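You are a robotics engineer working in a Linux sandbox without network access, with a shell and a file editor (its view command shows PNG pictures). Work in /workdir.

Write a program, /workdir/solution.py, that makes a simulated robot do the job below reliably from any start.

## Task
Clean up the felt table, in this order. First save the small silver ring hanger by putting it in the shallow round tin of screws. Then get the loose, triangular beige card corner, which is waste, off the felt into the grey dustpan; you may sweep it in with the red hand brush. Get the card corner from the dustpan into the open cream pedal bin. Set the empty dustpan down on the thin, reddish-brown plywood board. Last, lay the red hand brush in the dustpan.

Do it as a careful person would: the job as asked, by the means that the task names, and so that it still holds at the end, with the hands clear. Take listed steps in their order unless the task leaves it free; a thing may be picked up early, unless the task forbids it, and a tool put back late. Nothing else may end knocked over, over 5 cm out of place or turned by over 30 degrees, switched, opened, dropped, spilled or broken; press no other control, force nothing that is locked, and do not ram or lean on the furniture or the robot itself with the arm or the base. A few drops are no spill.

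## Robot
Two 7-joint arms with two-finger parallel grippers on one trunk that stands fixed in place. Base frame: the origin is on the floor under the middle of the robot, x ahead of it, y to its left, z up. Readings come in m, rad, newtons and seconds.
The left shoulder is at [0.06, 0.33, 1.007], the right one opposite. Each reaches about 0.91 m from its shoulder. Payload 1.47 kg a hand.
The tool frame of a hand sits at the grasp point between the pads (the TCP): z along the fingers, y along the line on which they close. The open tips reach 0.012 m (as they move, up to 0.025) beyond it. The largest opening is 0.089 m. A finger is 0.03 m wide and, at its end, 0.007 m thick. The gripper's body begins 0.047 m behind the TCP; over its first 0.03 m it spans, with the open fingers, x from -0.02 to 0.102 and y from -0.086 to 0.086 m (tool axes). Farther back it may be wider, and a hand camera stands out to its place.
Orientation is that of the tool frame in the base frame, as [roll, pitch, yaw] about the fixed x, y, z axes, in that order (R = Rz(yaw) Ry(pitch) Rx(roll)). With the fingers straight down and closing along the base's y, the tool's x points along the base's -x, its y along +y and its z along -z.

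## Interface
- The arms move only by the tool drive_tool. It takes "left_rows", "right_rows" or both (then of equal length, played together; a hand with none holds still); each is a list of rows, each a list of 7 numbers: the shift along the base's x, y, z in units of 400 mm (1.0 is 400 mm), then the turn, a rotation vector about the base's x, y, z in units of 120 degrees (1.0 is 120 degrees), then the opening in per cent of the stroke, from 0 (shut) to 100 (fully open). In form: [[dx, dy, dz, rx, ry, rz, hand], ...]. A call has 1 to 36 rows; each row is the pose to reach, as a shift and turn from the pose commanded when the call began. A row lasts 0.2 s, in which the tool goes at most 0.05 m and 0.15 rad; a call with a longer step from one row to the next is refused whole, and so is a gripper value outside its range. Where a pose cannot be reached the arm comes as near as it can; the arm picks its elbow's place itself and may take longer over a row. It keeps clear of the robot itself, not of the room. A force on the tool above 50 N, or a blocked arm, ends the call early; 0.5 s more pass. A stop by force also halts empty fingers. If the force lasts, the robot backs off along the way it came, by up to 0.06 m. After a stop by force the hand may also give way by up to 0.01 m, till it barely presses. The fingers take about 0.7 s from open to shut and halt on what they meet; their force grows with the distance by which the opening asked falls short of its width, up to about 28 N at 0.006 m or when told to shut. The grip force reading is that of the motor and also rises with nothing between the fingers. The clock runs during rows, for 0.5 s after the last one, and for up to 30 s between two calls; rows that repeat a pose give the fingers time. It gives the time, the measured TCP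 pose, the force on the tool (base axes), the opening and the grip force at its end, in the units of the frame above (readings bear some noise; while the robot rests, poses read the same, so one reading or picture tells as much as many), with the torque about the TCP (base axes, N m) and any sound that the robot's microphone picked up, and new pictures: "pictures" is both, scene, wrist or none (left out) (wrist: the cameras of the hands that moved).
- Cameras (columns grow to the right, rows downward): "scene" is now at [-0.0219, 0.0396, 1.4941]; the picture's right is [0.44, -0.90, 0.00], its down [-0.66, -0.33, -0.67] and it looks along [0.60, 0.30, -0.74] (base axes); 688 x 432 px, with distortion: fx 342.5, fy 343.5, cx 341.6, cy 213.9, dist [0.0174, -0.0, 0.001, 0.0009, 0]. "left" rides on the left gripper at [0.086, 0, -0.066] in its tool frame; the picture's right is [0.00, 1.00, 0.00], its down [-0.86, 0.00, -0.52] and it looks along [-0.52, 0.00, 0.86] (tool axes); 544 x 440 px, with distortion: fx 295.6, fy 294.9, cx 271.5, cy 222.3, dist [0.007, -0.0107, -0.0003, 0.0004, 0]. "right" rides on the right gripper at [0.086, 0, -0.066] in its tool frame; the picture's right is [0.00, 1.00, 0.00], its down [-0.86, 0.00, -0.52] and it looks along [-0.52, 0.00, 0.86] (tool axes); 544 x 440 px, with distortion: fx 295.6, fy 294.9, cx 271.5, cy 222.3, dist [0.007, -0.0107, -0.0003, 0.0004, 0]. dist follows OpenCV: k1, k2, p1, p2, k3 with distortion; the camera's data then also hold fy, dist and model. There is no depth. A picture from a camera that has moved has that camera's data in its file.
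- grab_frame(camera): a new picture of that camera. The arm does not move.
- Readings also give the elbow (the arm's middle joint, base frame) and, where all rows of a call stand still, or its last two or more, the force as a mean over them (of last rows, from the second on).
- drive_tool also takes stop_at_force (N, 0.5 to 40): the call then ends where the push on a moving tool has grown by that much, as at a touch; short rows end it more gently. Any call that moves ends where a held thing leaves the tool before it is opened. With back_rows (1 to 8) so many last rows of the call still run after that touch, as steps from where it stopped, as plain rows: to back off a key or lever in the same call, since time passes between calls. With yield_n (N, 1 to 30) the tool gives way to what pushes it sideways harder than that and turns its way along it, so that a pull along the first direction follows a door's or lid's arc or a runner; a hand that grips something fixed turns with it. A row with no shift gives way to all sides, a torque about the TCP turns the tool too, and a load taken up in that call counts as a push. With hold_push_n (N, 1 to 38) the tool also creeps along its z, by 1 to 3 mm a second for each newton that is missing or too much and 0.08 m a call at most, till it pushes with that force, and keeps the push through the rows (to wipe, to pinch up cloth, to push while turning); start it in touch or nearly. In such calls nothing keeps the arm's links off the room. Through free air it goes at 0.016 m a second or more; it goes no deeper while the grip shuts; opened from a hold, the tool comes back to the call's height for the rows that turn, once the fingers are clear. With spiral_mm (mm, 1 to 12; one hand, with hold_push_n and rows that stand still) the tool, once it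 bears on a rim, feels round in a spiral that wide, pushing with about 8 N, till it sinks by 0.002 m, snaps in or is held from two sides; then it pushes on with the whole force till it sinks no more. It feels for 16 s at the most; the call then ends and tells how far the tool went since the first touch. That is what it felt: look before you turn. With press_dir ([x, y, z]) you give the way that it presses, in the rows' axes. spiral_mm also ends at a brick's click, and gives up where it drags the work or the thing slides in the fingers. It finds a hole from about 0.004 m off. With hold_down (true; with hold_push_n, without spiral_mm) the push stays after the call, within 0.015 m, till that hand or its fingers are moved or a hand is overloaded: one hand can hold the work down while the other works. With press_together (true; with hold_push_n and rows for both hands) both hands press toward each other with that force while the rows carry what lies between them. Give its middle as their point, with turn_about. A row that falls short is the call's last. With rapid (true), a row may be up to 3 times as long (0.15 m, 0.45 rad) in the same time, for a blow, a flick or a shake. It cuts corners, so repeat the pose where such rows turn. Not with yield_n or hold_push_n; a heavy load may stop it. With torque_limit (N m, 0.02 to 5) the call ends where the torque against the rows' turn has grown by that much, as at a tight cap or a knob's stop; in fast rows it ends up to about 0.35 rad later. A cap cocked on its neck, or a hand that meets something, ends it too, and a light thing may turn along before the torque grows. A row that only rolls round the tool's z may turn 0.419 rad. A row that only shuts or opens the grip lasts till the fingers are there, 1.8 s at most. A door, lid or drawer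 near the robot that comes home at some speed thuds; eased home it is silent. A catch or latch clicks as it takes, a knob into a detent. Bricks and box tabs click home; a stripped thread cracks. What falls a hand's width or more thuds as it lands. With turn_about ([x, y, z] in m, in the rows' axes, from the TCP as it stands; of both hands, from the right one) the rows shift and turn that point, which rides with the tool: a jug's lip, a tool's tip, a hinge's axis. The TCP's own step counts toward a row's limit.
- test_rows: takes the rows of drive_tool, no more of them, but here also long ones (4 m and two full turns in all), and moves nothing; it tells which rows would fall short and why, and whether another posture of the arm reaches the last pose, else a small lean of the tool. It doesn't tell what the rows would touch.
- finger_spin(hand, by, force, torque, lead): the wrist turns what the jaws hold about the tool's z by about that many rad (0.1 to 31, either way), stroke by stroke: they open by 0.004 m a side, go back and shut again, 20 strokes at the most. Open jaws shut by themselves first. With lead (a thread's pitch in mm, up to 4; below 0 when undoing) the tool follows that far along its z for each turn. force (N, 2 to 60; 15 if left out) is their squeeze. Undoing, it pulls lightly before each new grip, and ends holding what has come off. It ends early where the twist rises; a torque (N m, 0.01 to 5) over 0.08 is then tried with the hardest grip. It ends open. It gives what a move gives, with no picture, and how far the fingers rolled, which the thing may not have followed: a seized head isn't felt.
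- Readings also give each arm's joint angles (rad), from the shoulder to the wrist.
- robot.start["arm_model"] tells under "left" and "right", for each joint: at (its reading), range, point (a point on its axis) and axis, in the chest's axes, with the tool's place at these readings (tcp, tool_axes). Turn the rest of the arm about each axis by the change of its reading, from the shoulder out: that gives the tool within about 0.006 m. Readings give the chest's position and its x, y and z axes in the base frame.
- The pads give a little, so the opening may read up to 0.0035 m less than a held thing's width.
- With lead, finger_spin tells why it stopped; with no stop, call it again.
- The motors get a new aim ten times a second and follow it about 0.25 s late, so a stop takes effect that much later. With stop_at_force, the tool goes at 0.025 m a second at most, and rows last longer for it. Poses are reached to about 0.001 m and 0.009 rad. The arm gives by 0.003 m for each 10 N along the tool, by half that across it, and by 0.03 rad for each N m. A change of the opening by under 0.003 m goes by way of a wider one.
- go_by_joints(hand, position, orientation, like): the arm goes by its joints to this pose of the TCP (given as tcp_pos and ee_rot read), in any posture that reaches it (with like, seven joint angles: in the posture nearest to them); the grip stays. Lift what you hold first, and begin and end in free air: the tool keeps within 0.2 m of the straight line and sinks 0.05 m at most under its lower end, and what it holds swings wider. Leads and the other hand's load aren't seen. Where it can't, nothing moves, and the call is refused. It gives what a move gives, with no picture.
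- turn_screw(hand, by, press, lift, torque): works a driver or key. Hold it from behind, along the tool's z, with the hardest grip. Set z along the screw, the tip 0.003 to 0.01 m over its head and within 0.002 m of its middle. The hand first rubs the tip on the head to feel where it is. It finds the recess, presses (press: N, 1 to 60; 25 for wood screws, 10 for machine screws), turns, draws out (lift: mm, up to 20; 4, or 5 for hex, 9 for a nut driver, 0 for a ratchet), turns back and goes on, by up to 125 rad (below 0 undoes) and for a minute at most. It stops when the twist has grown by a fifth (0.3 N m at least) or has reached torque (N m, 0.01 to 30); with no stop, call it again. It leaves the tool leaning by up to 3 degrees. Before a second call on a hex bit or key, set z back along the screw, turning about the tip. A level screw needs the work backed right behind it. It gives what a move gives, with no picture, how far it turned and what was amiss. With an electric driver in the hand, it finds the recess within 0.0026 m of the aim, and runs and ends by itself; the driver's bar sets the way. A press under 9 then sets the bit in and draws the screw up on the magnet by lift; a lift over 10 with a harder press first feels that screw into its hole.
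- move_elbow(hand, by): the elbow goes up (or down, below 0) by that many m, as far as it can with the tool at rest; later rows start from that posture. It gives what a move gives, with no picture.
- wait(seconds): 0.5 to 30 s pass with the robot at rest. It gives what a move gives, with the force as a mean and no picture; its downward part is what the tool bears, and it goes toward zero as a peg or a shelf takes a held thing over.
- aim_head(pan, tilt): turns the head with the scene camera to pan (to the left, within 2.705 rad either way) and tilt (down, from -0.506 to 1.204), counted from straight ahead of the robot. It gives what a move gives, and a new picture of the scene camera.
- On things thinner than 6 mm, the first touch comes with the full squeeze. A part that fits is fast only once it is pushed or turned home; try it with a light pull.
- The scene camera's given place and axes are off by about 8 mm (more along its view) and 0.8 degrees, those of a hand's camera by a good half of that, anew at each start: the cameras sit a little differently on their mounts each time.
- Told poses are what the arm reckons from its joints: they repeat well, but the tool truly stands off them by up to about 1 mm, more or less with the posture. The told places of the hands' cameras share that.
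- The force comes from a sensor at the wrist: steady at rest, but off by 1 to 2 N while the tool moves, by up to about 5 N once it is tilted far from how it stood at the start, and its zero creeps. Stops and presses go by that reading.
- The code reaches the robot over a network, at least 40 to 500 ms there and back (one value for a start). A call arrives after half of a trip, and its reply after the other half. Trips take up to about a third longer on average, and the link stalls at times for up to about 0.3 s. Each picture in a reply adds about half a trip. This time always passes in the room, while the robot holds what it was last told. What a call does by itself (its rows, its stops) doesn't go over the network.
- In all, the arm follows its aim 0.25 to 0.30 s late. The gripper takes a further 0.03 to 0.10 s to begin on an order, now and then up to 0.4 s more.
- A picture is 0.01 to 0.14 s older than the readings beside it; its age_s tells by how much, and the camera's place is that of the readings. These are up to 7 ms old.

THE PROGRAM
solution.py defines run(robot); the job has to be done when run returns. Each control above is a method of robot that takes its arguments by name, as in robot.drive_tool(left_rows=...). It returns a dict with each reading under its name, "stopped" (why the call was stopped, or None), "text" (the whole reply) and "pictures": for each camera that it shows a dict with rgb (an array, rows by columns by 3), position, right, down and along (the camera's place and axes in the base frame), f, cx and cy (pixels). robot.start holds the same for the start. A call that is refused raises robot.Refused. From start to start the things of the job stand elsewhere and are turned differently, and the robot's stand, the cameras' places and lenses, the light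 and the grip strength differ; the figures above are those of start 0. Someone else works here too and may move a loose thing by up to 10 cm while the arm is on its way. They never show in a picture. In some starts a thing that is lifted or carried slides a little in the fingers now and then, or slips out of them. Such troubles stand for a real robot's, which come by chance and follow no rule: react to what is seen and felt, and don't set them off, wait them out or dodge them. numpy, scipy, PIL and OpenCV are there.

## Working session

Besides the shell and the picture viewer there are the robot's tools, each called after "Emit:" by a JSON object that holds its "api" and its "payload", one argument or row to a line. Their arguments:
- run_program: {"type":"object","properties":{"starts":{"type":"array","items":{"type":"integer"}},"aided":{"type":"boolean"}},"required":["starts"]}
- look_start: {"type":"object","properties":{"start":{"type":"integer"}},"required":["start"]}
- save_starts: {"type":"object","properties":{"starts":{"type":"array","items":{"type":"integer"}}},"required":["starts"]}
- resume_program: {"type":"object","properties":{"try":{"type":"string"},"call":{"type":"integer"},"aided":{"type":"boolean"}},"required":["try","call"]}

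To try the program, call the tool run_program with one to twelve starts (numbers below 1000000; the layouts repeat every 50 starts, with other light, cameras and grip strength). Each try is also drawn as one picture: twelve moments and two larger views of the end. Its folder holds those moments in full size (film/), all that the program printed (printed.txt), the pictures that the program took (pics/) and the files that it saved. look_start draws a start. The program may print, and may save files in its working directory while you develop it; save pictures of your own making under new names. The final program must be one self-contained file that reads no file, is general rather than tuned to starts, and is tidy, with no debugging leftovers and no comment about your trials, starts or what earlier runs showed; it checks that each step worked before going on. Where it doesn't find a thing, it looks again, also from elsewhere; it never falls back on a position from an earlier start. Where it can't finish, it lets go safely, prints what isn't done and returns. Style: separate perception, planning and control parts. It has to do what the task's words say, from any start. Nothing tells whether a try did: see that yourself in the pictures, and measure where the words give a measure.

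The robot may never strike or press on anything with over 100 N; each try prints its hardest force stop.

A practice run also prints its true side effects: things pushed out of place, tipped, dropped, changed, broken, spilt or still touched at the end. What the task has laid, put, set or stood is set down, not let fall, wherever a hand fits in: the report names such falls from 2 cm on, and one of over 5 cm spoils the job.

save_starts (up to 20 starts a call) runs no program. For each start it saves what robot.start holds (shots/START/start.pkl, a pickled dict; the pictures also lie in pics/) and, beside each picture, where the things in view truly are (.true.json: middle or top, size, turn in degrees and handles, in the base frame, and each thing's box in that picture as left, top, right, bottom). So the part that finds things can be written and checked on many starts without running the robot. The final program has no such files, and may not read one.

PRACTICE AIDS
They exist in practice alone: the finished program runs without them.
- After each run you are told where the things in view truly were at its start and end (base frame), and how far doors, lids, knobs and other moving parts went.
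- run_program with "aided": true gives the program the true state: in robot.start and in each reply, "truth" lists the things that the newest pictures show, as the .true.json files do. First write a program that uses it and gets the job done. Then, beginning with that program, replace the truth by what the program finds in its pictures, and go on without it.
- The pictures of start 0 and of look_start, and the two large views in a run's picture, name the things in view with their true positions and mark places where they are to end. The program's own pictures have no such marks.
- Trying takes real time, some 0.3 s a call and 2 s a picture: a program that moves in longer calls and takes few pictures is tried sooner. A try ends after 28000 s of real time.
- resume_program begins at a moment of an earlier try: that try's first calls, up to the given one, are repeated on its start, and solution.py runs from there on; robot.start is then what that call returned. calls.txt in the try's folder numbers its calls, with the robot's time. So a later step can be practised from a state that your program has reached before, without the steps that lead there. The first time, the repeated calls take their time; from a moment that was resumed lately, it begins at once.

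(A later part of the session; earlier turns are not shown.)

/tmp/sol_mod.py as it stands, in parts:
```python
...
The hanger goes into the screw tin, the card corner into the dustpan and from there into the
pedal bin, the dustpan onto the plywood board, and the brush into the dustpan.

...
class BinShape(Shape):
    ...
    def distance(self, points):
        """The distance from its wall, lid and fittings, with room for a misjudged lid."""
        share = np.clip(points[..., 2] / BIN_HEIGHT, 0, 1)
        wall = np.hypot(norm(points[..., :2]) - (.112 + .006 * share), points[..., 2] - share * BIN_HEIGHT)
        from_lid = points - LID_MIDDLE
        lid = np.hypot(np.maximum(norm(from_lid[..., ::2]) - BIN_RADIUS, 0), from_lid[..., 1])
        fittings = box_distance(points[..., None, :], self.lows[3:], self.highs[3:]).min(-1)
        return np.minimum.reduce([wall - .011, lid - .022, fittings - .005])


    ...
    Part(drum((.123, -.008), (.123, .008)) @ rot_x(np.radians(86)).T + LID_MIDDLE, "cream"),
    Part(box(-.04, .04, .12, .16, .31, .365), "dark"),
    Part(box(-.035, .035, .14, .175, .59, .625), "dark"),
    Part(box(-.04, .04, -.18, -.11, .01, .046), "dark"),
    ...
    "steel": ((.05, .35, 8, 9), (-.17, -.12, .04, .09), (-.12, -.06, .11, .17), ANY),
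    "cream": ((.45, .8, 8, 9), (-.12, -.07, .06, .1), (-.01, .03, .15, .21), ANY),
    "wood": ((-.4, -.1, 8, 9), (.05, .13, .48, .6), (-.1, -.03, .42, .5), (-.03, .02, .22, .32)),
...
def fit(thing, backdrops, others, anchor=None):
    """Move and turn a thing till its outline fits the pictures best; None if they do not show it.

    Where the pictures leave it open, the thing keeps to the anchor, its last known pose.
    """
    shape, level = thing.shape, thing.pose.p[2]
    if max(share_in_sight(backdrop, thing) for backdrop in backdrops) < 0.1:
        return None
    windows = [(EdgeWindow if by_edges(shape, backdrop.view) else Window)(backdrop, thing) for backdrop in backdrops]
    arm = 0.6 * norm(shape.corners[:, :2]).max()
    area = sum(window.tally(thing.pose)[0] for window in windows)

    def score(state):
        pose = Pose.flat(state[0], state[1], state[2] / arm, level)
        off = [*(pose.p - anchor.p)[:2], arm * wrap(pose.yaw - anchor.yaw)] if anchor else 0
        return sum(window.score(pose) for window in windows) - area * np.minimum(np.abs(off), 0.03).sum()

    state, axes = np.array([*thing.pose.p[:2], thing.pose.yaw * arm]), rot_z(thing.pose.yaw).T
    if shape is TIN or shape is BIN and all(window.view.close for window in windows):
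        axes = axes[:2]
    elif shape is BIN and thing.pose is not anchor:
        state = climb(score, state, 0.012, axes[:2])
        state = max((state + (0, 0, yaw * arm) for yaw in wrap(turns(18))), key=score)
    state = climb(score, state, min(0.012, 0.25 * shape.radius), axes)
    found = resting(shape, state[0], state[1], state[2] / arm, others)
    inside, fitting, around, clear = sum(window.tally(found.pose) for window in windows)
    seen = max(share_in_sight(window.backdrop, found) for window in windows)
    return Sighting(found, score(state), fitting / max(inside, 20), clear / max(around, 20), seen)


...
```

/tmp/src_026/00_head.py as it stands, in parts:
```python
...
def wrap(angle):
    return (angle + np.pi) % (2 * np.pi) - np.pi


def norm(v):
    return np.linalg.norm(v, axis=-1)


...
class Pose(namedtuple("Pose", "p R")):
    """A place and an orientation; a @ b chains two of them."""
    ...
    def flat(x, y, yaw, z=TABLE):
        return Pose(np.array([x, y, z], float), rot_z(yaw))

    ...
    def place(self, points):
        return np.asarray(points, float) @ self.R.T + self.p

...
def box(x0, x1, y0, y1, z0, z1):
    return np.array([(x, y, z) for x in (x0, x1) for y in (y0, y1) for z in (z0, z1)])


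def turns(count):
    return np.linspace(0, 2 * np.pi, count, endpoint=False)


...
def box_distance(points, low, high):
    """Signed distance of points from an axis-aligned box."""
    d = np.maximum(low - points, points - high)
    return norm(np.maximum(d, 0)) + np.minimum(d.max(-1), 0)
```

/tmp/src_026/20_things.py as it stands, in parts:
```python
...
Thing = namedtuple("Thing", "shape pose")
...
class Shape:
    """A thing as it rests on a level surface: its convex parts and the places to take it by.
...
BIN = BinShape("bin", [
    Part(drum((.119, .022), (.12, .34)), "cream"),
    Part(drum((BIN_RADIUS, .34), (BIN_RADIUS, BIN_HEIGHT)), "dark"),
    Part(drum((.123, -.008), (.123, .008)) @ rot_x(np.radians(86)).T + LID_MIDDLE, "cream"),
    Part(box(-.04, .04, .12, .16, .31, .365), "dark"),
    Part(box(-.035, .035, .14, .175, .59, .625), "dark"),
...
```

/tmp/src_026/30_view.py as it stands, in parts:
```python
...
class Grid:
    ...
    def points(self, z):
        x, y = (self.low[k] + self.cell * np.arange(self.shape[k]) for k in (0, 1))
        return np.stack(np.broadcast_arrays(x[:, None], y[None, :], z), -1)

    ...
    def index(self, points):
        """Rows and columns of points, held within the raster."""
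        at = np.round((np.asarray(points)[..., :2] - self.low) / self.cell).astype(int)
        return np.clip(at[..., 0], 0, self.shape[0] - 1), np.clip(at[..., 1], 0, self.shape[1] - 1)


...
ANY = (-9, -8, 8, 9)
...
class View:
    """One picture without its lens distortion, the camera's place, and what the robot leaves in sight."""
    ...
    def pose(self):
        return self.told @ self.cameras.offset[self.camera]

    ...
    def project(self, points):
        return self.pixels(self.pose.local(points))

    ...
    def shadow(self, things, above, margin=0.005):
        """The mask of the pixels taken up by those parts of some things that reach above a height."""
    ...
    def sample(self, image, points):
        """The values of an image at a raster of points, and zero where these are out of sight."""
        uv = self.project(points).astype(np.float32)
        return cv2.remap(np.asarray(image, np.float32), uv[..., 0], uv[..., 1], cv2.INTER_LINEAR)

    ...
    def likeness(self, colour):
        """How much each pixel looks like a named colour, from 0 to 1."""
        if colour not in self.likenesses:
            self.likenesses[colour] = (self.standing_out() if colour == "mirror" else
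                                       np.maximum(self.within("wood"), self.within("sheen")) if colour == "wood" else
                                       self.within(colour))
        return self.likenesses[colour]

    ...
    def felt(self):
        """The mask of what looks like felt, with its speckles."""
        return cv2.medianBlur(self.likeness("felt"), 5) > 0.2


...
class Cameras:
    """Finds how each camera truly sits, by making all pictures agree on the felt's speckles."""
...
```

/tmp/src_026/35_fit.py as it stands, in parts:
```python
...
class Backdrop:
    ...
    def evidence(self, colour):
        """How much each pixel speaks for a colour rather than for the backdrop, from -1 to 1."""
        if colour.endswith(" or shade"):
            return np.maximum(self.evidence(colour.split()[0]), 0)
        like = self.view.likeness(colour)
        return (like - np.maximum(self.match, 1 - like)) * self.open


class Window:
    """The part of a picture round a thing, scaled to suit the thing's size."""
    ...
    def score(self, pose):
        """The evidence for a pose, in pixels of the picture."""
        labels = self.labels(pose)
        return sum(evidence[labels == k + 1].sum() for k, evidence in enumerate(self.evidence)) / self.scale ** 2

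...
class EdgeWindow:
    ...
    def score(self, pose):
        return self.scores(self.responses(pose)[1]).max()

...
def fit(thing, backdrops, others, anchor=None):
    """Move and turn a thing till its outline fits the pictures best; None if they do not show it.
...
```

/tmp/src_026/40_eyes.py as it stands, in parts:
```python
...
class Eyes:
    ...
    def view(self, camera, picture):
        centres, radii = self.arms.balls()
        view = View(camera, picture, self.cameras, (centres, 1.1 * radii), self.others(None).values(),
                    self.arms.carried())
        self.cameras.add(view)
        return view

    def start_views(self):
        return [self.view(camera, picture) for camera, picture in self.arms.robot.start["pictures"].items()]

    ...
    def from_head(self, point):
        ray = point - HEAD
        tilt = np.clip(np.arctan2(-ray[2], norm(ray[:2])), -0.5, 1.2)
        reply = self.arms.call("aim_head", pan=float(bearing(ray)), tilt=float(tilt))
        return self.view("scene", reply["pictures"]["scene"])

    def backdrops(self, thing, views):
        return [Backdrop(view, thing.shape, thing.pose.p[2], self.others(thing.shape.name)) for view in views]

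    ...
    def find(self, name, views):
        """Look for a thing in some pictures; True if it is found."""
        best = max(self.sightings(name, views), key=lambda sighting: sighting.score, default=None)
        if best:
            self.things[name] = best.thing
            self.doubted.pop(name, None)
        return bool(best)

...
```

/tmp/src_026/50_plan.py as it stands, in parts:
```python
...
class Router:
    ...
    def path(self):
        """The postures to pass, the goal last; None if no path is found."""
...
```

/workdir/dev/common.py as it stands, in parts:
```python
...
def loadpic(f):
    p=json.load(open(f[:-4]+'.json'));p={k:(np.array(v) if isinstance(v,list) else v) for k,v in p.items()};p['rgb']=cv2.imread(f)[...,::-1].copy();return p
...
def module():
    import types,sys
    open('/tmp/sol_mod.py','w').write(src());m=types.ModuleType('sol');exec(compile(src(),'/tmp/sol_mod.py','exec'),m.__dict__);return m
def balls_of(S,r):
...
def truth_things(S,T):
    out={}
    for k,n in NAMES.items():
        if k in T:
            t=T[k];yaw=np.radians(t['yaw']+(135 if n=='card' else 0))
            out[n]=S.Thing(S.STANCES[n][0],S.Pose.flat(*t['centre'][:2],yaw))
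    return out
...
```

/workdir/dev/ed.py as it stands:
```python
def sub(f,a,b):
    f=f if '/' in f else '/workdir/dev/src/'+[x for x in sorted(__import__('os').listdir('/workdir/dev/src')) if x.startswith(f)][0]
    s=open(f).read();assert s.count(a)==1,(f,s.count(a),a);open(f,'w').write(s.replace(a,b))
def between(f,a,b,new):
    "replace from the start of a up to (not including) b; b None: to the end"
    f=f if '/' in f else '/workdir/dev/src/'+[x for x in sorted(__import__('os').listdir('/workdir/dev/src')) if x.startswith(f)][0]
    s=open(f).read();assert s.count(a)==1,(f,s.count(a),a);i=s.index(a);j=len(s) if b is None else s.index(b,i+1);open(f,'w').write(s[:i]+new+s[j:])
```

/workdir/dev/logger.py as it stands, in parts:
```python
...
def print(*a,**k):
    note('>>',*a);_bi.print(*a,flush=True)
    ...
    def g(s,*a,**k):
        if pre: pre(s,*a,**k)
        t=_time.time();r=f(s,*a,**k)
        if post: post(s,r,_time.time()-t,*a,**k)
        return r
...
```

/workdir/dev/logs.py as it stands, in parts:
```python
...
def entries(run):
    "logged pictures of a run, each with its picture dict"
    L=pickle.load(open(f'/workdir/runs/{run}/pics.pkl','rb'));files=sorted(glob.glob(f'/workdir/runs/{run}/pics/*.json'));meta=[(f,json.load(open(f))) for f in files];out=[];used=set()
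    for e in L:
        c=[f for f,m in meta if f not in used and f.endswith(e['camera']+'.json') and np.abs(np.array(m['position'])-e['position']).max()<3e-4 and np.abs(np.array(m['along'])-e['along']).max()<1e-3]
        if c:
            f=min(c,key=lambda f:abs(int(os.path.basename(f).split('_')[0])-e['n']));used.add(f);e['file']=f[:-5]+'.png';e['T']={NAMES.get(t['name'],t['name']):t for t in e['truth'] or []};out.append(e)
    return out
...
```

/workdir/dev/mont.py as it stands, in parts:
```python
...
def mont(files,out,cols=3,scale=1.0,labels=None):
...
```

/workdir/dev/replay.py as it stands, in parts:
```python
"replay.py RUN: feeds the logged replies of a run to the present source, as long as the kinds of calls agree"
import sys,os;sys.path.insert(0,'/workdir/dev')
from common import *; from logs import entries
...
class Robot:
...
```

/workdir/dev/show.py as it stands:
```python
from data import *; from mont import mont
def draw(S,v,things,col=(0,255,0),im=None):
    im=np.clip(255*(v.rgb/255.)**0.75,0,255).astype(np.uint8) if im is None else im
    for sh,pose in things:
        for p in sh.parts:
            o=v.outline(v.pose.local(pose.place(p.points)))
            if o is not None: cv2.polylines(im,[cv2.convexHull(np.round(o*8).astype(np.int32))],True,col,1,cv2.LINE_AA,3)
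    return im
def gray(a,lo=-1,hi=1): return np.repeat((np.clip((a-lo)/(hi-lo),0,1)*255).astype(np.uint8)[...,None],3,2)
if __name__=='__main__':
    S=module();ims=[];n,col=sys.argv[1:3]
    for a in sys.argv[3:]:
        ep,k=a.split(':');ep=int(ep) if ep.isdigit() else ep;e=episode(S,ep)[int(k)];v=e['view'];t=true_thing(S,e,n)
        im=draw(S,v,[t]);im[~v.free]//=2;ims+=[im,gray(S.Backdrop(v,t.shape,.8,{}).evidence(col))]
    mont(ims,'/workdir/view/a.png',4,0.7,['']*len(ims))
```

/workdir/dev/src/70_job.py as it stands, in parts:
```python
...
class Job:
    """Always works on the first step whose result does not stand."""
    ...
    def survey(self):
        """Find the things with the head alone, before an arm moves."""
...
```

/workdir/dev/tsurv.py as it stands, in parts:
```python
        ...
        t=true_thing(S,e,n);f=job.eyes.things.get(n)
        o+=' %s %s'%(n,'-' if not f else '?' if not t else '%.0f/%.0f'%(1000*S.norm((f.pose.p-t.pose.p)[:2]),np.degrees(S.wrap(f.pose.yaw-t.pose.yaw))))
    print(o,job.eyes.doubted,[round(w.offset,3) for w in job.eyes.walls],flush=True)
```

View /workdir/view/a.png

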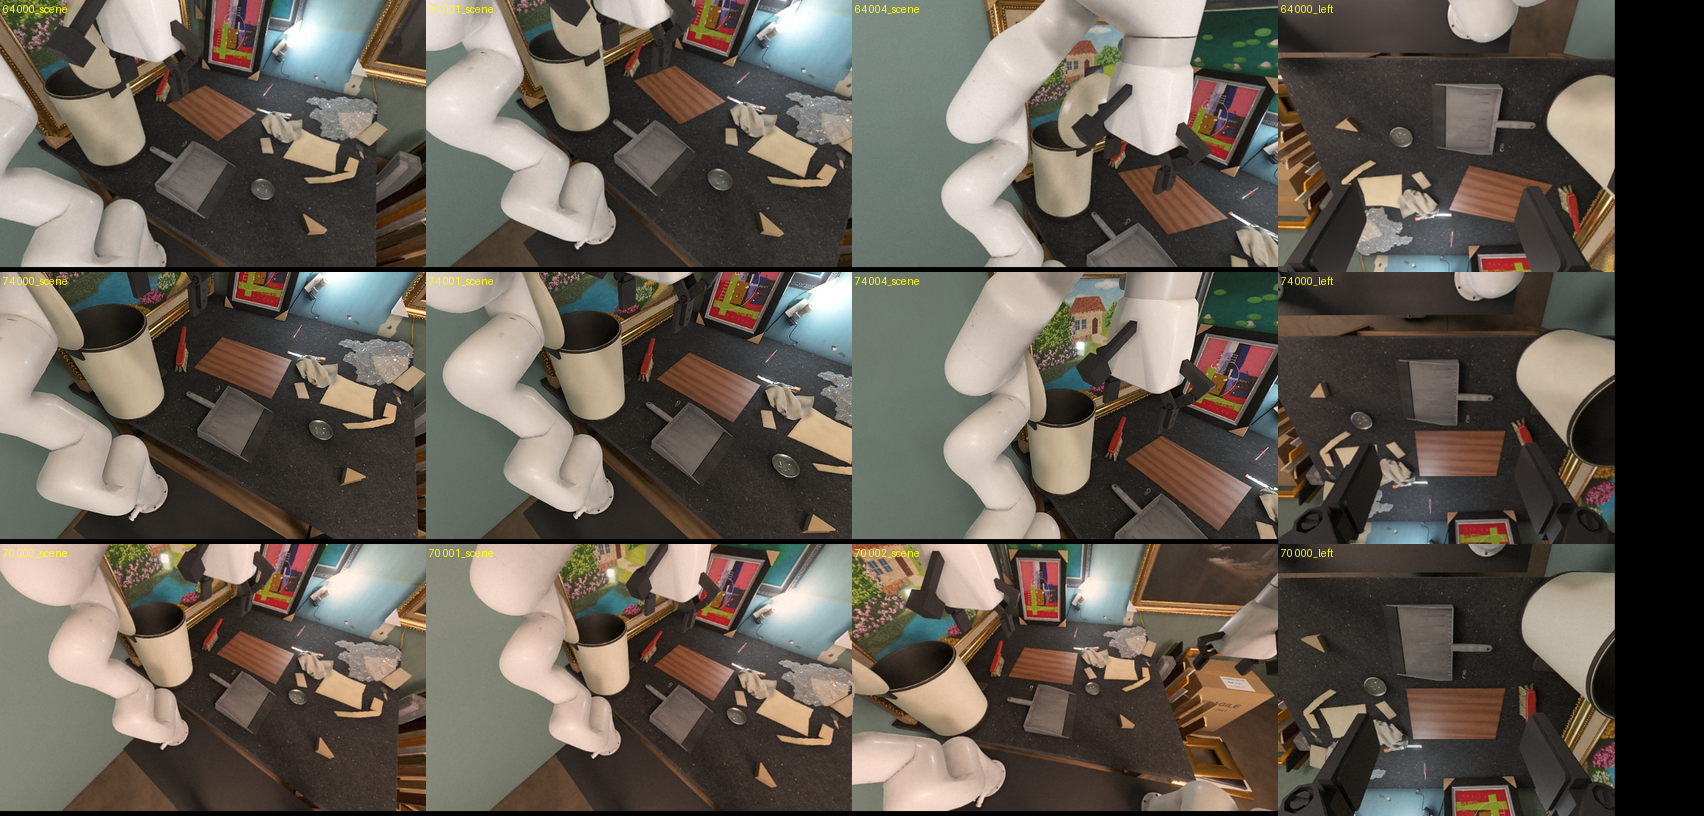

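```bash
cd /workdir; sed -n 18,90p dev/src/35_fit.py; cat > dev/tbin.py <<'E'
import sys;sys.path.insert(0,'/workdir/dev')
from replay import *
from show import draw,gray; from mont import mont
ims=[];L=[]
for run in sys.argv[1:]:
    S=module();robot=Robot(run);job=S.Job(robot);eyes=job.eyes
    T={t['name']:t for t in robot.start['truth']};true=truth_things(S,T)['bin']
    views=eyes.start_views()
    for k in range(4):
        try: views.append(eyes.from_head(np.array([.5,0,.8])))
        except Diverged: break
    print(run,'felt',{k:v.round(2) for k,v in eyes.cameras.felt.items()})
    B=eyes.backdrops(true,views);g=S.fit(true,B,{},true.pose);print('  at truth',np.round(g[1:],2))
    for v,b in zip(views,B):
        m=v.shadow([S.Thing(S.Shape('x',S.BIN.parts[:1]),true.pose)],0,-0.01)&v.free&(v.colour[0]>.4)
        if m.sum()>200: print('   ',v.camera,m.sum(),[np.percentile(c[m],(10,50,90)).round(2).tolist() for c in v.colour],'like %.2f'%v.likeness('cream')[m].mean())
    for k in (0,-1):
        v=views[k] if k else [v for v in views if v.camera=='scene'][0];b=B[views.index(v)]
        im=draw(S,v,[true]);im[~v.free]//=2;ims+=[im,draw(S,v,[true],im=gray(b.evidence('cream')))];L+=[run,'']
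mont(ims,'/workdir/view/a.png',4,.62,L)
E
OMP_NUM_THREADS=1 timeout 300 python3 dev/tbin.py 028_start64 028_start74 028_start70
```

```text
def level_at(point, things):
    """The height of what a thing at this point rests on."""
    if "dustpan" in things and covers(things["dustpan"], *PAN_BODY, point):
        return things["dustpan"].pose.p[2] + PAN_FLOOR
    if "board" in things and covers(things["board"], -BOARD_HALF, BOARD_HALF, point):
        return TABLE + BOARD_TOP
    return TABLE


def resting(shape, x, y, yaw, others):
    """A thing at a place on the table, at the height of what lies there."""
    if shape.name in ("board", "bin"):
        return Thing(shape, Pose.flat(x, y, yaw))
    return Thing(shape, Pose.flat(x, y, yaw, level_at(Pose.flat(x, y, yaw).place(shape.middle), others)))


class Backdrop:
    """What one picture would show without a certain thing, and where that thing would be hidden."""

    def __init__(self, view, shape, level, others):
        above = level + shape.highs[:, 2].max() / 3
        self.view, self.open = view, view.free & ~view.shadow(others.values(), above)
        self.match = view.likeness("felt")
        for points, colour in ((pose.place(part.points), part.colour) for other, pose in others.values() for part in other.parts):
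            if points[:, 2].max() <= above + 0.004:
                area = np.zeros(view.size, np.uint8)
                paint(area, view.outline(view.pose.local(points)), 1)
                self.match = np.maximum(self.match, area * view.likeness(colour.split()[0]))
        if shape is HANGER:
            self.match = self.match * (1 - view.likeness("mirror"))

    def evidence(self, colour):
        """How much each pixel speaks for a colour rather than for the backdrop, from -1 to 1."""
        if colour.endswith(" or shade"):
            return np.maximum(self.evidence(colour.split()[0]), 0)
        like = self.view.likeness(colour)
        return (like - np.maximum(self.match, 1 - like)) * self.open


class Window:
    """The part of a picture round a thing, scaled to suit the thing's size."""

    def __init__(self, backdrop, thing):
        self.backdrop, self.view, self.camera, self.shape = backdrop, backdrop.view, backdrop.view.pose, thing.shape
        radius, middle = self.shape.radius, thing.pose.place(self.shape.middle)
        self.rim = np.clip(0.3 * radius, 0.008, 0.02)
        low, high = self.shape.lows.min(0) - 0.03, self.shape.highs.max(0) + 0.03
        bounds = drum((0.24, 0), (0.24, high[2])) if self.shape is BIN else box(*np.ravel((low, high), "F"))
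        span = self.view.outline(self.camera.local(thing.pose.place(bounds)))
        limits = np.array(self.view.size[::-1]) - 1
        self.low, high = np.clip([span.min(0), span.max(0)] if span is not None else np.zeros((2, 2)), 0, limits)
        self.depth = max(self.camera.local(middle)[2], 0.1)
        self.scale = min(self.depth / self.view.focal[0] / max(radius / 70, 0.0006), 3.0)
        self.size = tuple(((high - self.low) * self.scale).astype(int) + 1)
        self.colours = sorted({part.colour for part in self.shape.parts})
        self.evidence = [self.cut(backdrop.evidence(colour)) for colour in self.colours]

    def cut(self, image):
        image = np.asarray(image, np.float32)
        to_image = np.column_stack([np.eye(2) / self.scale, self.low])
        return cv2.warpAffine(blur(image, 0.4 / self.scale) if self.scale < 0.7 else image, to_image, self.size,
                              flags=cv2.INTER_LINEAR | cv2.WARP_INVERSE_MAP)

    def labels(self, pose):
        """For each pixel, which of the thing's colours it would show: 1, 2, ..., or 0 for none."""
        seen_from = self.camera.inverse() @ pose
        labels = np.zeros(self.size[::-1], np.uint8)
        for k in np.argsort(-norm(seen_from.place(self.shape.lows + self.shape.highs) + seen_from.p)):
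            points, colour = self.shape.parts[k]
            outline = self.view.outline(seen_from.place(points))
            if outline is not None:
                paint(labels, (outline - self.low) * self.scale, 1 + self.colours.index(colour))
028_start64 felt {'scene': array([3.88, 0.06, 0.06], dtype=float32), 'right': array([3.93, 0.05, 0.07], dtype=float32), 'left': array([4.  , 0.08, 0.06], dtype=float32)}
  at truth [5.572025e+04 9.000000e-01 6.500000e-01 8.100000e-01]
    scene 10980 [[0.96, 1.22, 1.28], [0.01, 0.02, 0.03], [0.08, 0.09, 0.12]] like 0.99
    left 11285 [[1.03, 1.25, 1.28], [-0.0, 0.01, 0.02], [0.07, 0.08, 0.11]] like 1.00
    scene 9861 [[0.96, 1.21, 1.27], [0.01, 0.02, 0.03], [0.08, 0.09, 0.12]] like 0.99
    scene 11219 [[1.0, 1.25, 1.29], [0.01, 0.02, 0.03], [0.07, 0.09, 0.12]] like 1.00
    scene 7447 [[1.16, 1.42, 1.48], [0.01, 0.03, 0.04], [0.08, 0.09, 0.12]] like 0.99
028_start74 felt {'scene': array([3.87, 0.1 , 0.1 ], dtype=float32), 'right': array([4.05, 0.07, 0.07], dtype=float32), 'left': array([3.89, 0.1 , 0.07], dtype=float32)}
  at truth [7.461795e+04 9.400000e-01 4.800000e-01 8.700000e-01]
    scene 11445 [[1.02, 1.23, 1.32], [-0.01, 0.0, 0.01], [0.06, 0.07, 0.09]] like 0.99
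    left 14779 [[1.16, 1.28, 1.35], [-0.02, -0.01, -0.0], [0.05, 0.06, 0.08]] like 0.99
    scene 9885 [[1.06, 1.28, 1.37], [-0.01, 0.01, 0.01], [0.06, 0.07, 0.09]] like 0.99
    scene 15251 [[1.15, 1.31, 1.38], [-0.01, 0.0, 0.01], [0.06, 0.07, 0.09]] like 0.99
    scene 9102 [[1.24, 1.48, 1.58], [-0.0, 0.01, 0.02], [0.06, 0.07, 0.09]] like 0.99
028_start70 felt {'scene': array([3.95, 0.17, 0.13], dtype=float32), 'right': array([4.2 , 0.11, 0.09], dtype=float32), 'left': array([3.8 , 0.08, 0.08], dtype=float32)}
  at truth [3.399583e+04 7.900000e-01 5.200000e-01 8.800000e-01]
    scene 5847 [[0.95, 1.28, 1.35], [-0.03, -0.02, -0.01], [0.02, 0.05, 0.09]] like 0.93
    left 17279 [[1.23, 1.39, 1.42], [-0.04, -0.03, -0.01], [0.0, 0.01, 0.06]] like 0.63
    scene 5366 [[0.96, 1.3, 1.37], [-0.03, -0.02, -0.01], [0.03, 0.05, 0.09]] like 0.95
    scene 9383 [[1.01, 1.33, 1.4], [-0.03, -0.02, -0.01], [0.02, 0.04, 0.08]] like 0.91
    scene 5278 [[1.43, 1.47, 1.5], [-0.03, -0.03, -0.02], [0.02, 0.02, 0.04]] like 0.83
```

View /workdir/view/a.png

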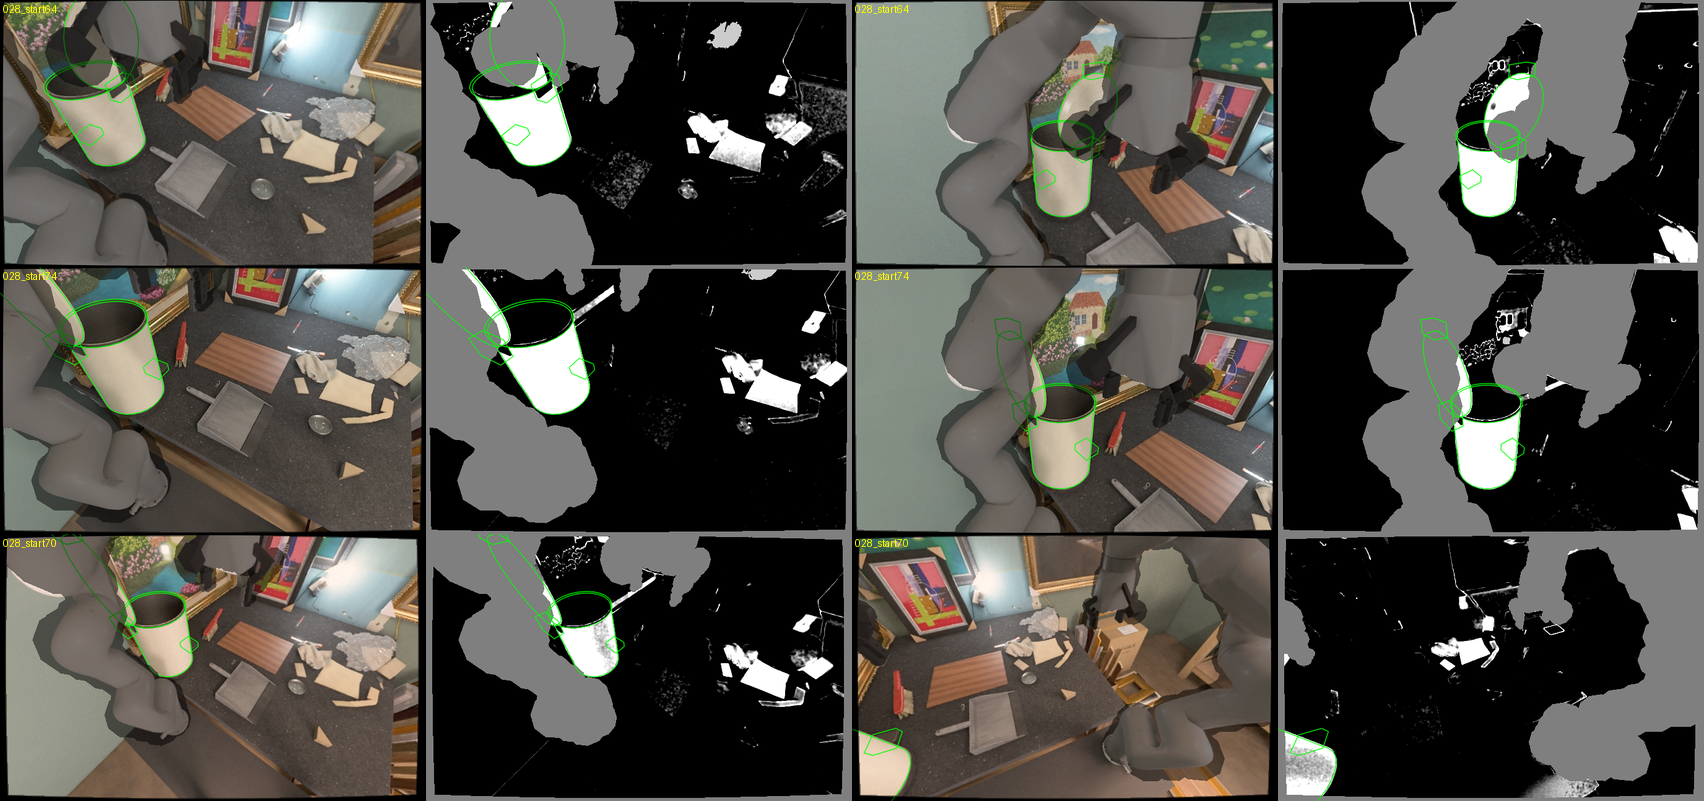

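```bash
cd /workdir; cat > dev/tbin2.py <<'E'
import sys;sys.path.insert(0,'/workdir/dev')
from replay import *
np.set_printoptions(linewidth=200,suppress=True)
for run in sys.argv[1:]:
    S=module();robot=Robot(run);job=S.Job(robot);eyes=job.eyes
    T={t['name']:t for t in robot.start['truth']};true=truth_things(S,T)['bin']
    f0=S.fit
    def fit(t,B,o,a=None):
        g=f0(t,B,o,a)
        if t.shape is S.BIN and g: print('  fit',len(B),t.pose.p[:2].round(3),round(np.degrees(t.pose.yaw)),'anchor' if a else '','->',(g.thing.pose.p-true.pose.p)[:2].round(3),round(np.degrees(S.wrap(g.thing.pose.yaw-true.pose.yaw))),np.round(g[1:],2));fit.B=B
        return g
    S.fit=fit;job.survey();W=[S.Window(b,true) for b in fit.B]
    for w in W:
        sc=np.array([w.score(S.Pose.flat(*eyes.things['bin'].pose.p[:2],true.pose.yaw+a)) for a in np.radians(np.arange(-180,180,10))]);print(w.view.camera,((sc-sc[18])/100).round().astype(int))
E
OMP_NUM_THREADS=1 timeout 300 python3 dev/tbin2.py 028_start64 028_start74
```

```text
  fit 6 [0.328 0.708] 0  -> [0.004 0.002] 92 [45839.14     0.91     0.64     0.77]
  fit 6 [0.352 0.78 ] 0  -> [0.004 0.002] 100 [46017.3      0.91     0.63     0.76]
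  fit 6 [0.424 0.828] 0  -> [0.004 0.003] 99 [46284.44     0.91     0.66     0.76]
  fit 6 [0.28  0.768] 0  -> [0.005 0.003] 100 [45770.92     0.91     0.63     0.75]
  fit 7 [0.328 0.708] 0 anchor -> [0.004 0.003] 99 [55419.48     0.89     0.59     0.77]
  fit 7 [0.352 0.78 ] 0 anchor -> [0.004 0.002] 100 [55431.39     0.89     0.59     0.77]
  fit 7 [0.424 0.828] 0 anchor -> [0.004 0.003] 99 [55864.6      0.89     0.6      0.77]
  fit 7 [0.28  0.768] 0 anchor -> [0.004 0.003] 99 [55313.08     0.89     0.6      0.77]
  fit 7 [0.339 0.729] -73 anchor -> [0.004 0.003] 99 [55730.51     0.89     0.59     0.77]
scene [ -84  -82  -77  -68  -53  -37  -25  -29  -59  -86 -109 -131 -140 -132 -119  -96  -54  -16    0   -8  -10  -14  -14  -14  -14  -14  -14  -11  -10  -17  -32  -42  -54  -69  -78  -78]
right [0 0 0 0 0 0 0 0 0 0 0 0 0 0 0 0 0 0 0 0 0 0 0 0 0 0 0 0 0 0 0 0 0 0 0 0]
left [29 30 30 31 31 31 31 31 31 30 32 32 32 31 30 20  9  0  0  6 11 15 17 20 25 29 30 28 30 31 32 31 31 31 32 31]
scene [-42 -44 -45 -41 -36 -31 -25 -32 -52 -72 -85 -93 -94 -87 -76 -61 -37 -13   0  -5  -9 -14 -18 -18 -17 -17 -16 -17 -17 -16 -22 -24 -28 -33 -40 -38]
scene [ 6  6  6  6  7  7  7  7  7  7  7  7  7  7  3  2  1 -4  0 -1 -2 -3 -2  2  3  4  5  5  7  7 -4 -4 -4 -4 -4 -4]
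scene [0 0 0 0 0 0 0 0 0 0 0 0 0 0 0 0 0 0 0 0 0 0 0 0 0 0 0 0 0 0 0 0 0 0 0 0]
scene [-49 -42 -37 -31 -27 -25 -24 -27 -38 -55 -67 -73 -74 -71 -67 -63 -43 -21   0  -9 -15 -21 -24 -21 -17 -15 -13 -13 -14 -17 -20 -31 -35 -43 -43 -47]
  fit 6 [0.316 0.6  ] 0  -> [0.    0.003] -56 [59499.98     0.92     0.54     0.86]
  fit 6 [0.388 0.624] 0  -> [-0.     0.002] -57 [59541.93     0.92     0.54     0.86]
  fit 6 [0.256 0.684] 0  -> [0.    0.004] -58 [59182.44     0.91     0.41     0.86]
  fit 6 [0.244 0.612] 0  -> [0.001 0.002] -54 [59034.3      0.92     0.52     0.86]
  fit 7 [0.316 0.6  ] 0 anchor -> [-0.     0.003] -57 [68726.5      0.91     0.54     0.86]
  fit 7 [0.388 0.624] 0 anchor -> [-0.     0.002] -57 [69092.14     0.91     0.54     0.86]
  fit 7 [0.256 0.684] 0 anchor -> [0.001 0.002] -56 [68610.88     0.91     0.43     0.86]
  fit 7 [0.244 0.612] 0 anchor -> [-0.     0.003] -57 [68405.1      0.91     0.53     0.86]
  fit 7 [0.321 0.606] 34 anchor -> [-0.     0.002] -57 [68787.43     0.91     0.54     0.86]
scene [ -48  -48  -53  -58  -62  -63  -56  -51  -47  -41  -33  -26  -21  -19  -25  -25  -24  -26    0  -36  -81 -115 -142 -161 -163 -167 -179 -161 -120  -86  -61  -40  -37  -45  -50  -50]
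right [0 0 0 0 0 0 0 0 0 0 0 0 0 0 0 0 0 0 0 0 0 0 0 0 0 0 0 0 0 0 0 0 0 0 0 0]
left [ -55  -41  -25  -11   -4   -4   -3    0    1    0    1    2    2    2    0    0    0    1    0    2  -22  -84 -158 -198 -211 -205 -196 -175 -144 -100  -57  -32  -45  -52  -55  -51]
scene [ -46  -44  -49  -55  -59  -57  -51  -47  -42  -37  -31  -24  -20  -21  -27  -27  -27  -27    0  -31  -68  -95 -116 -129 -132 -138 -151 -136 -101  -74  -54  -38  -39  -45  -49  -48]
scene [ -42  -37  -30  -23  -15  -11   -4   -1   -2   -1   -2   -1   -3   -1   -1   -1    0   -1    0   -1  -10  -51  -94 -125 -145 -153 -156 -144 -126  -98  -62  -38  -33  -44  -46  -45]
scene [0 0 0 0 0 0 0 0 0 0 0 0 0 0 0 0 0 0 0 0 0 0 0 0 0 0 0 0 0 0 0 0 0 0 0 0]
scene [ -35  -42  -53  -63  -72  -72  -64  -58  -53  -42  -32  -24  -19  -18  -20  -19  -19  -19    0  -23  -54  -78  -97 -108 -113 -113 -115  -93  -62  -41  -29  -24  -25  -25  -28  -31]
```

```bash
cd /workdir; cat > dev/tbin3.py <<'E'
import sys;sys.path.insert(0,'/workdir/dev')
from logs import *
from show import draw
S=module();ims=[];L=[]
runs=sorted(os.path.basename(r) for r in glob.glob('/workdir/runs/02[4568]_*'))
for run in runs[::3]:
    es=entries(run);T=[e['T']['bin'] for e in es if 'bin' in e['T']][0];t=S.Thing(S.BIN,S.Pose.flat(*T['centre'][:2],np.radians(T['yaw'])));best=None
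    for e in es:
        if e['camera']!='scene': continue
        p=loadpic(e['file']);v=S.View('scene',p,S.Cameras(),balls_of(S,e['readings']))
        pts=t.pose.place(np.vstack([S.BIN.parts[k].points for k in(2,3,3,4,4)]));sh=v.sample(v.free,pts[None]).mean()
        if best is None or sh>best[0]: best=(sh,v)
    sh,v=best
    if sh<.8: continue
    c=v.project(t.pose.place((0,.05,.36))).astype(int);im=draw(S,v,[t]);im=cv2.copyMakeBorder(im,200,200,200,200,0);ims.append(im[c[1]+60:c[1]+340,c[0]+100:c[0]+300].copy());L.append(run[9:])
mont(ims[:10],'/workdir/view/a.png',5,1.7,L)
E
OMP_NUM_THREADS=1 timeout 500 python3 dev/tbin3.py
```

```text
(no output)
```

View /workdir/view/a.png

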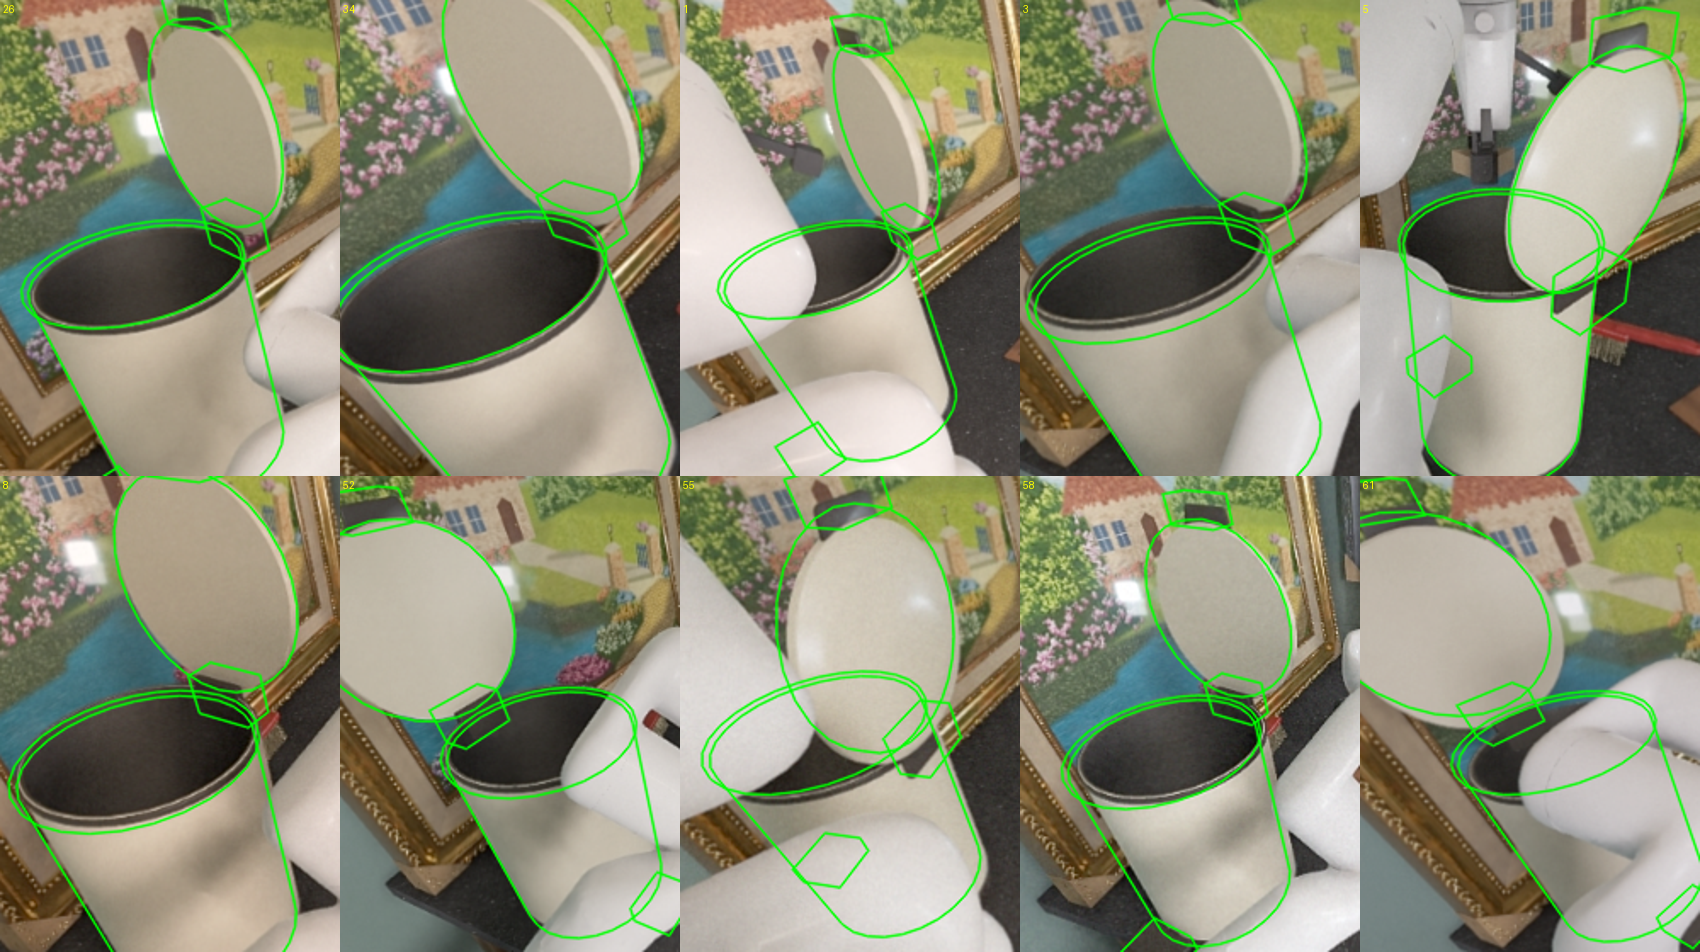

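```bash
cd /workdir/dev; python3 - <<'E'
from ed import *
sub('20','''        fittings = box_distance(points[..., None, :], self.lows[3:], self.highs[3:]).min(-1)
        return np.minimum.reduce([wall - .011, lid - .022, fittings - .005])''',
'''        fittings = box_distance(points[..., None, :], self.lows[3:], self.highs[3:]) - (.022, .018, .005)
        return np.minimum.reduce([wall - .011, lid - .022, fittings.min(-1)])''')
sub('20','box(-.04, .04, .12, .16, .31, .365)','box(-.028, .028, .121, .138, .328, .35)')
sub('20','box(-.035, .035, .14, .175, .59, .625)','box(-.024, .024, .148, .16, .598, .616)')
sub('30','(-.12, -.07, .06, .1), (-.01, .03, .15, .21), ANY)','(-.12, -.07, .06, .1), (-.05, 0, .15, .21), ANY)')
sub('35','wrap(turns(18))','wrap(turns(60))')
E
cat > tbin4.py <<'E'
"bin fits from the first survey pictures of logged runs"
import sys;sys.path.insert(0,'/workdir/dev')
from replay import *
np.set_printoptions(linewidth=200,suppress=True)
S=module()
runs=[os.path.basename(r) for a in sys.argv[1:] for r in sorted(glob.glob(f'/workdir/runs/{a}*'))]
for run in runs:
    robot=Robot(run);job=S.Job(robot);eyes=job.eyes
    T={t['name']:t for t in robot.start['truth']}
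    if 'pedal bin' not in T: continue
    true=truth_things(S,T)['bin'];views=eyes.start_views()
    for k in range(3): views.append(eyes.from_head(np.array([.5,0,.8])))
    import time;t=time.time();ok=eyes.find('bin',views);t=time.time()-t
    if not ok: print(run,'NOT FOUND');continue
    b=eyes.things['bin'];B=eyes.backdrops(b,views);g=S.fit(b,B,{},b.pose);W=[S.Window(x,b) for x in B]
    A=np.arange(-180,180,4);sc=np.array([sum(w.score(S.Pose.flat(*b.pose.p[:2],b.pose.yaw+a)) for w in W) for a in np.radians(A)])
    print(run[4:],'%.0f/%.0f'%(1000*S.norm(b.pose.p-true.pose.p),np.degrees(S.wrap(b.pose.yaw-true.pose.yaw))),'fill %.2f'%g.fill,'margin %.0f'%(sc.max()-sc[abs(A)>20].max()),'%.1fs'%t,end=' | ',flush=True)
E
(OMP_NUM_THREADS=1 timeout 560 python3 tbin4.py 028 027 024 > /tmp/a.txt 2>&1 & OMP_NUM_THREADS=1 timeout 560 python3 tbin4.py 026 025 > /tmp/b.txt 2>&1; wait); cat /tmp/a.txt /tmp/b.txt
```

```text
start63 4/-0 fill 0.95 margin 7386 1.9s | start64 6/-2 fill 0.95 margin 4607 1.4s | start65 7/0 fill 0.94 margin 24250 1.4s | start66 4/1 fill 0.94 margin 7509 1.6s | start67 2/-2 fill 0.95 margin 15641 1.6s | start68 1/-1 fill 0.96 margin 522 1.7s | start69 4/1 fill 0.95 margin 4791 1.7s | start70 2/1 fill 0.91 margin 4780 1.6s | start71 2/0 fill 0.94 margin 8255 1.5s | start72 2/1 fill 0.95 margin 11853 1.4s | start73 7/-1 fill 0.96 margin 12390 1.5s | start74 2/0 fill 0.94 margin 5115 1.5s | start50 3/-0 fill 0.93 margin 20682 1.5s | start26 4/1 fill 0.94 margin 2822 1.4s | start32 1/0 fill 0.94 margin 5885 1.5s | start33 4/1 fill 0.95 margin 2157 1.5s | start34 6/-1 fill 0.93 margin 3977 1.4s | start35 6/-1 fill 0.95 margin 1176 1.5s | start36 4/-0 fill 0.94 margin 3335 1.5s | start37 4/1 fill 0.96 margin 5693 1.6s | start38 5/-4 fill 0.95 margin 4411 1.5s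 | start39 6/1 fill 0.94 margin 12018 1.4s | start51 4/-2 fill 0.94 margin 2355 2.0s | start52 2/-2 fill 0.95 margin 6127 1.5s | start53 5/1 fill 0.95 margin 1835 1.4s | start54 5/1 fill 0.92 margin 3511 1.5s | start55 2/-1 fill 0.94 margin 21826 1.6s | start56 3/-3 fill 0.91 margin 4565 1.6s | start57 6/-0 fill 0.92 margin 14990 1.6s | start58 2/-1 fill 0.94 margin 5054 1.5s | start59 8/-1 fill 0.91 margin 12778 1.4s | start60 2/-1 fill 0.96 margin 18388 1.6s | start61 3/2 fill 0.95 margin 4619 1.5s | start62 4/0 fill 0.93 margin 6341 1.5s | start1 6/0 fill 0.94 margin 2454 1.4s | start11 3/0 fill 0.95 margin 4012 1.5s | start2 2/0 fill 0.94 margin 8670 1.4s | start3 5/-1 fill 0.95 margin 2156 1.5s | start35 6/-2 fill 0.95 margin 1078 1.5s | start4 5/1 fill 0.95 margin 4025 1.4s | start5 3/-1 fill 0.96 margin 19788 1.5s | start6 1/1 fill 0.94 margin 3961 1.5s | start7 9/-1 fill 0.96 margin 16581 1.5s | start8 4/-0 fill 0.94 margin 5570 1.5s | start9 10/-1 fill 0.86 margin 11008 1.4s | 
```

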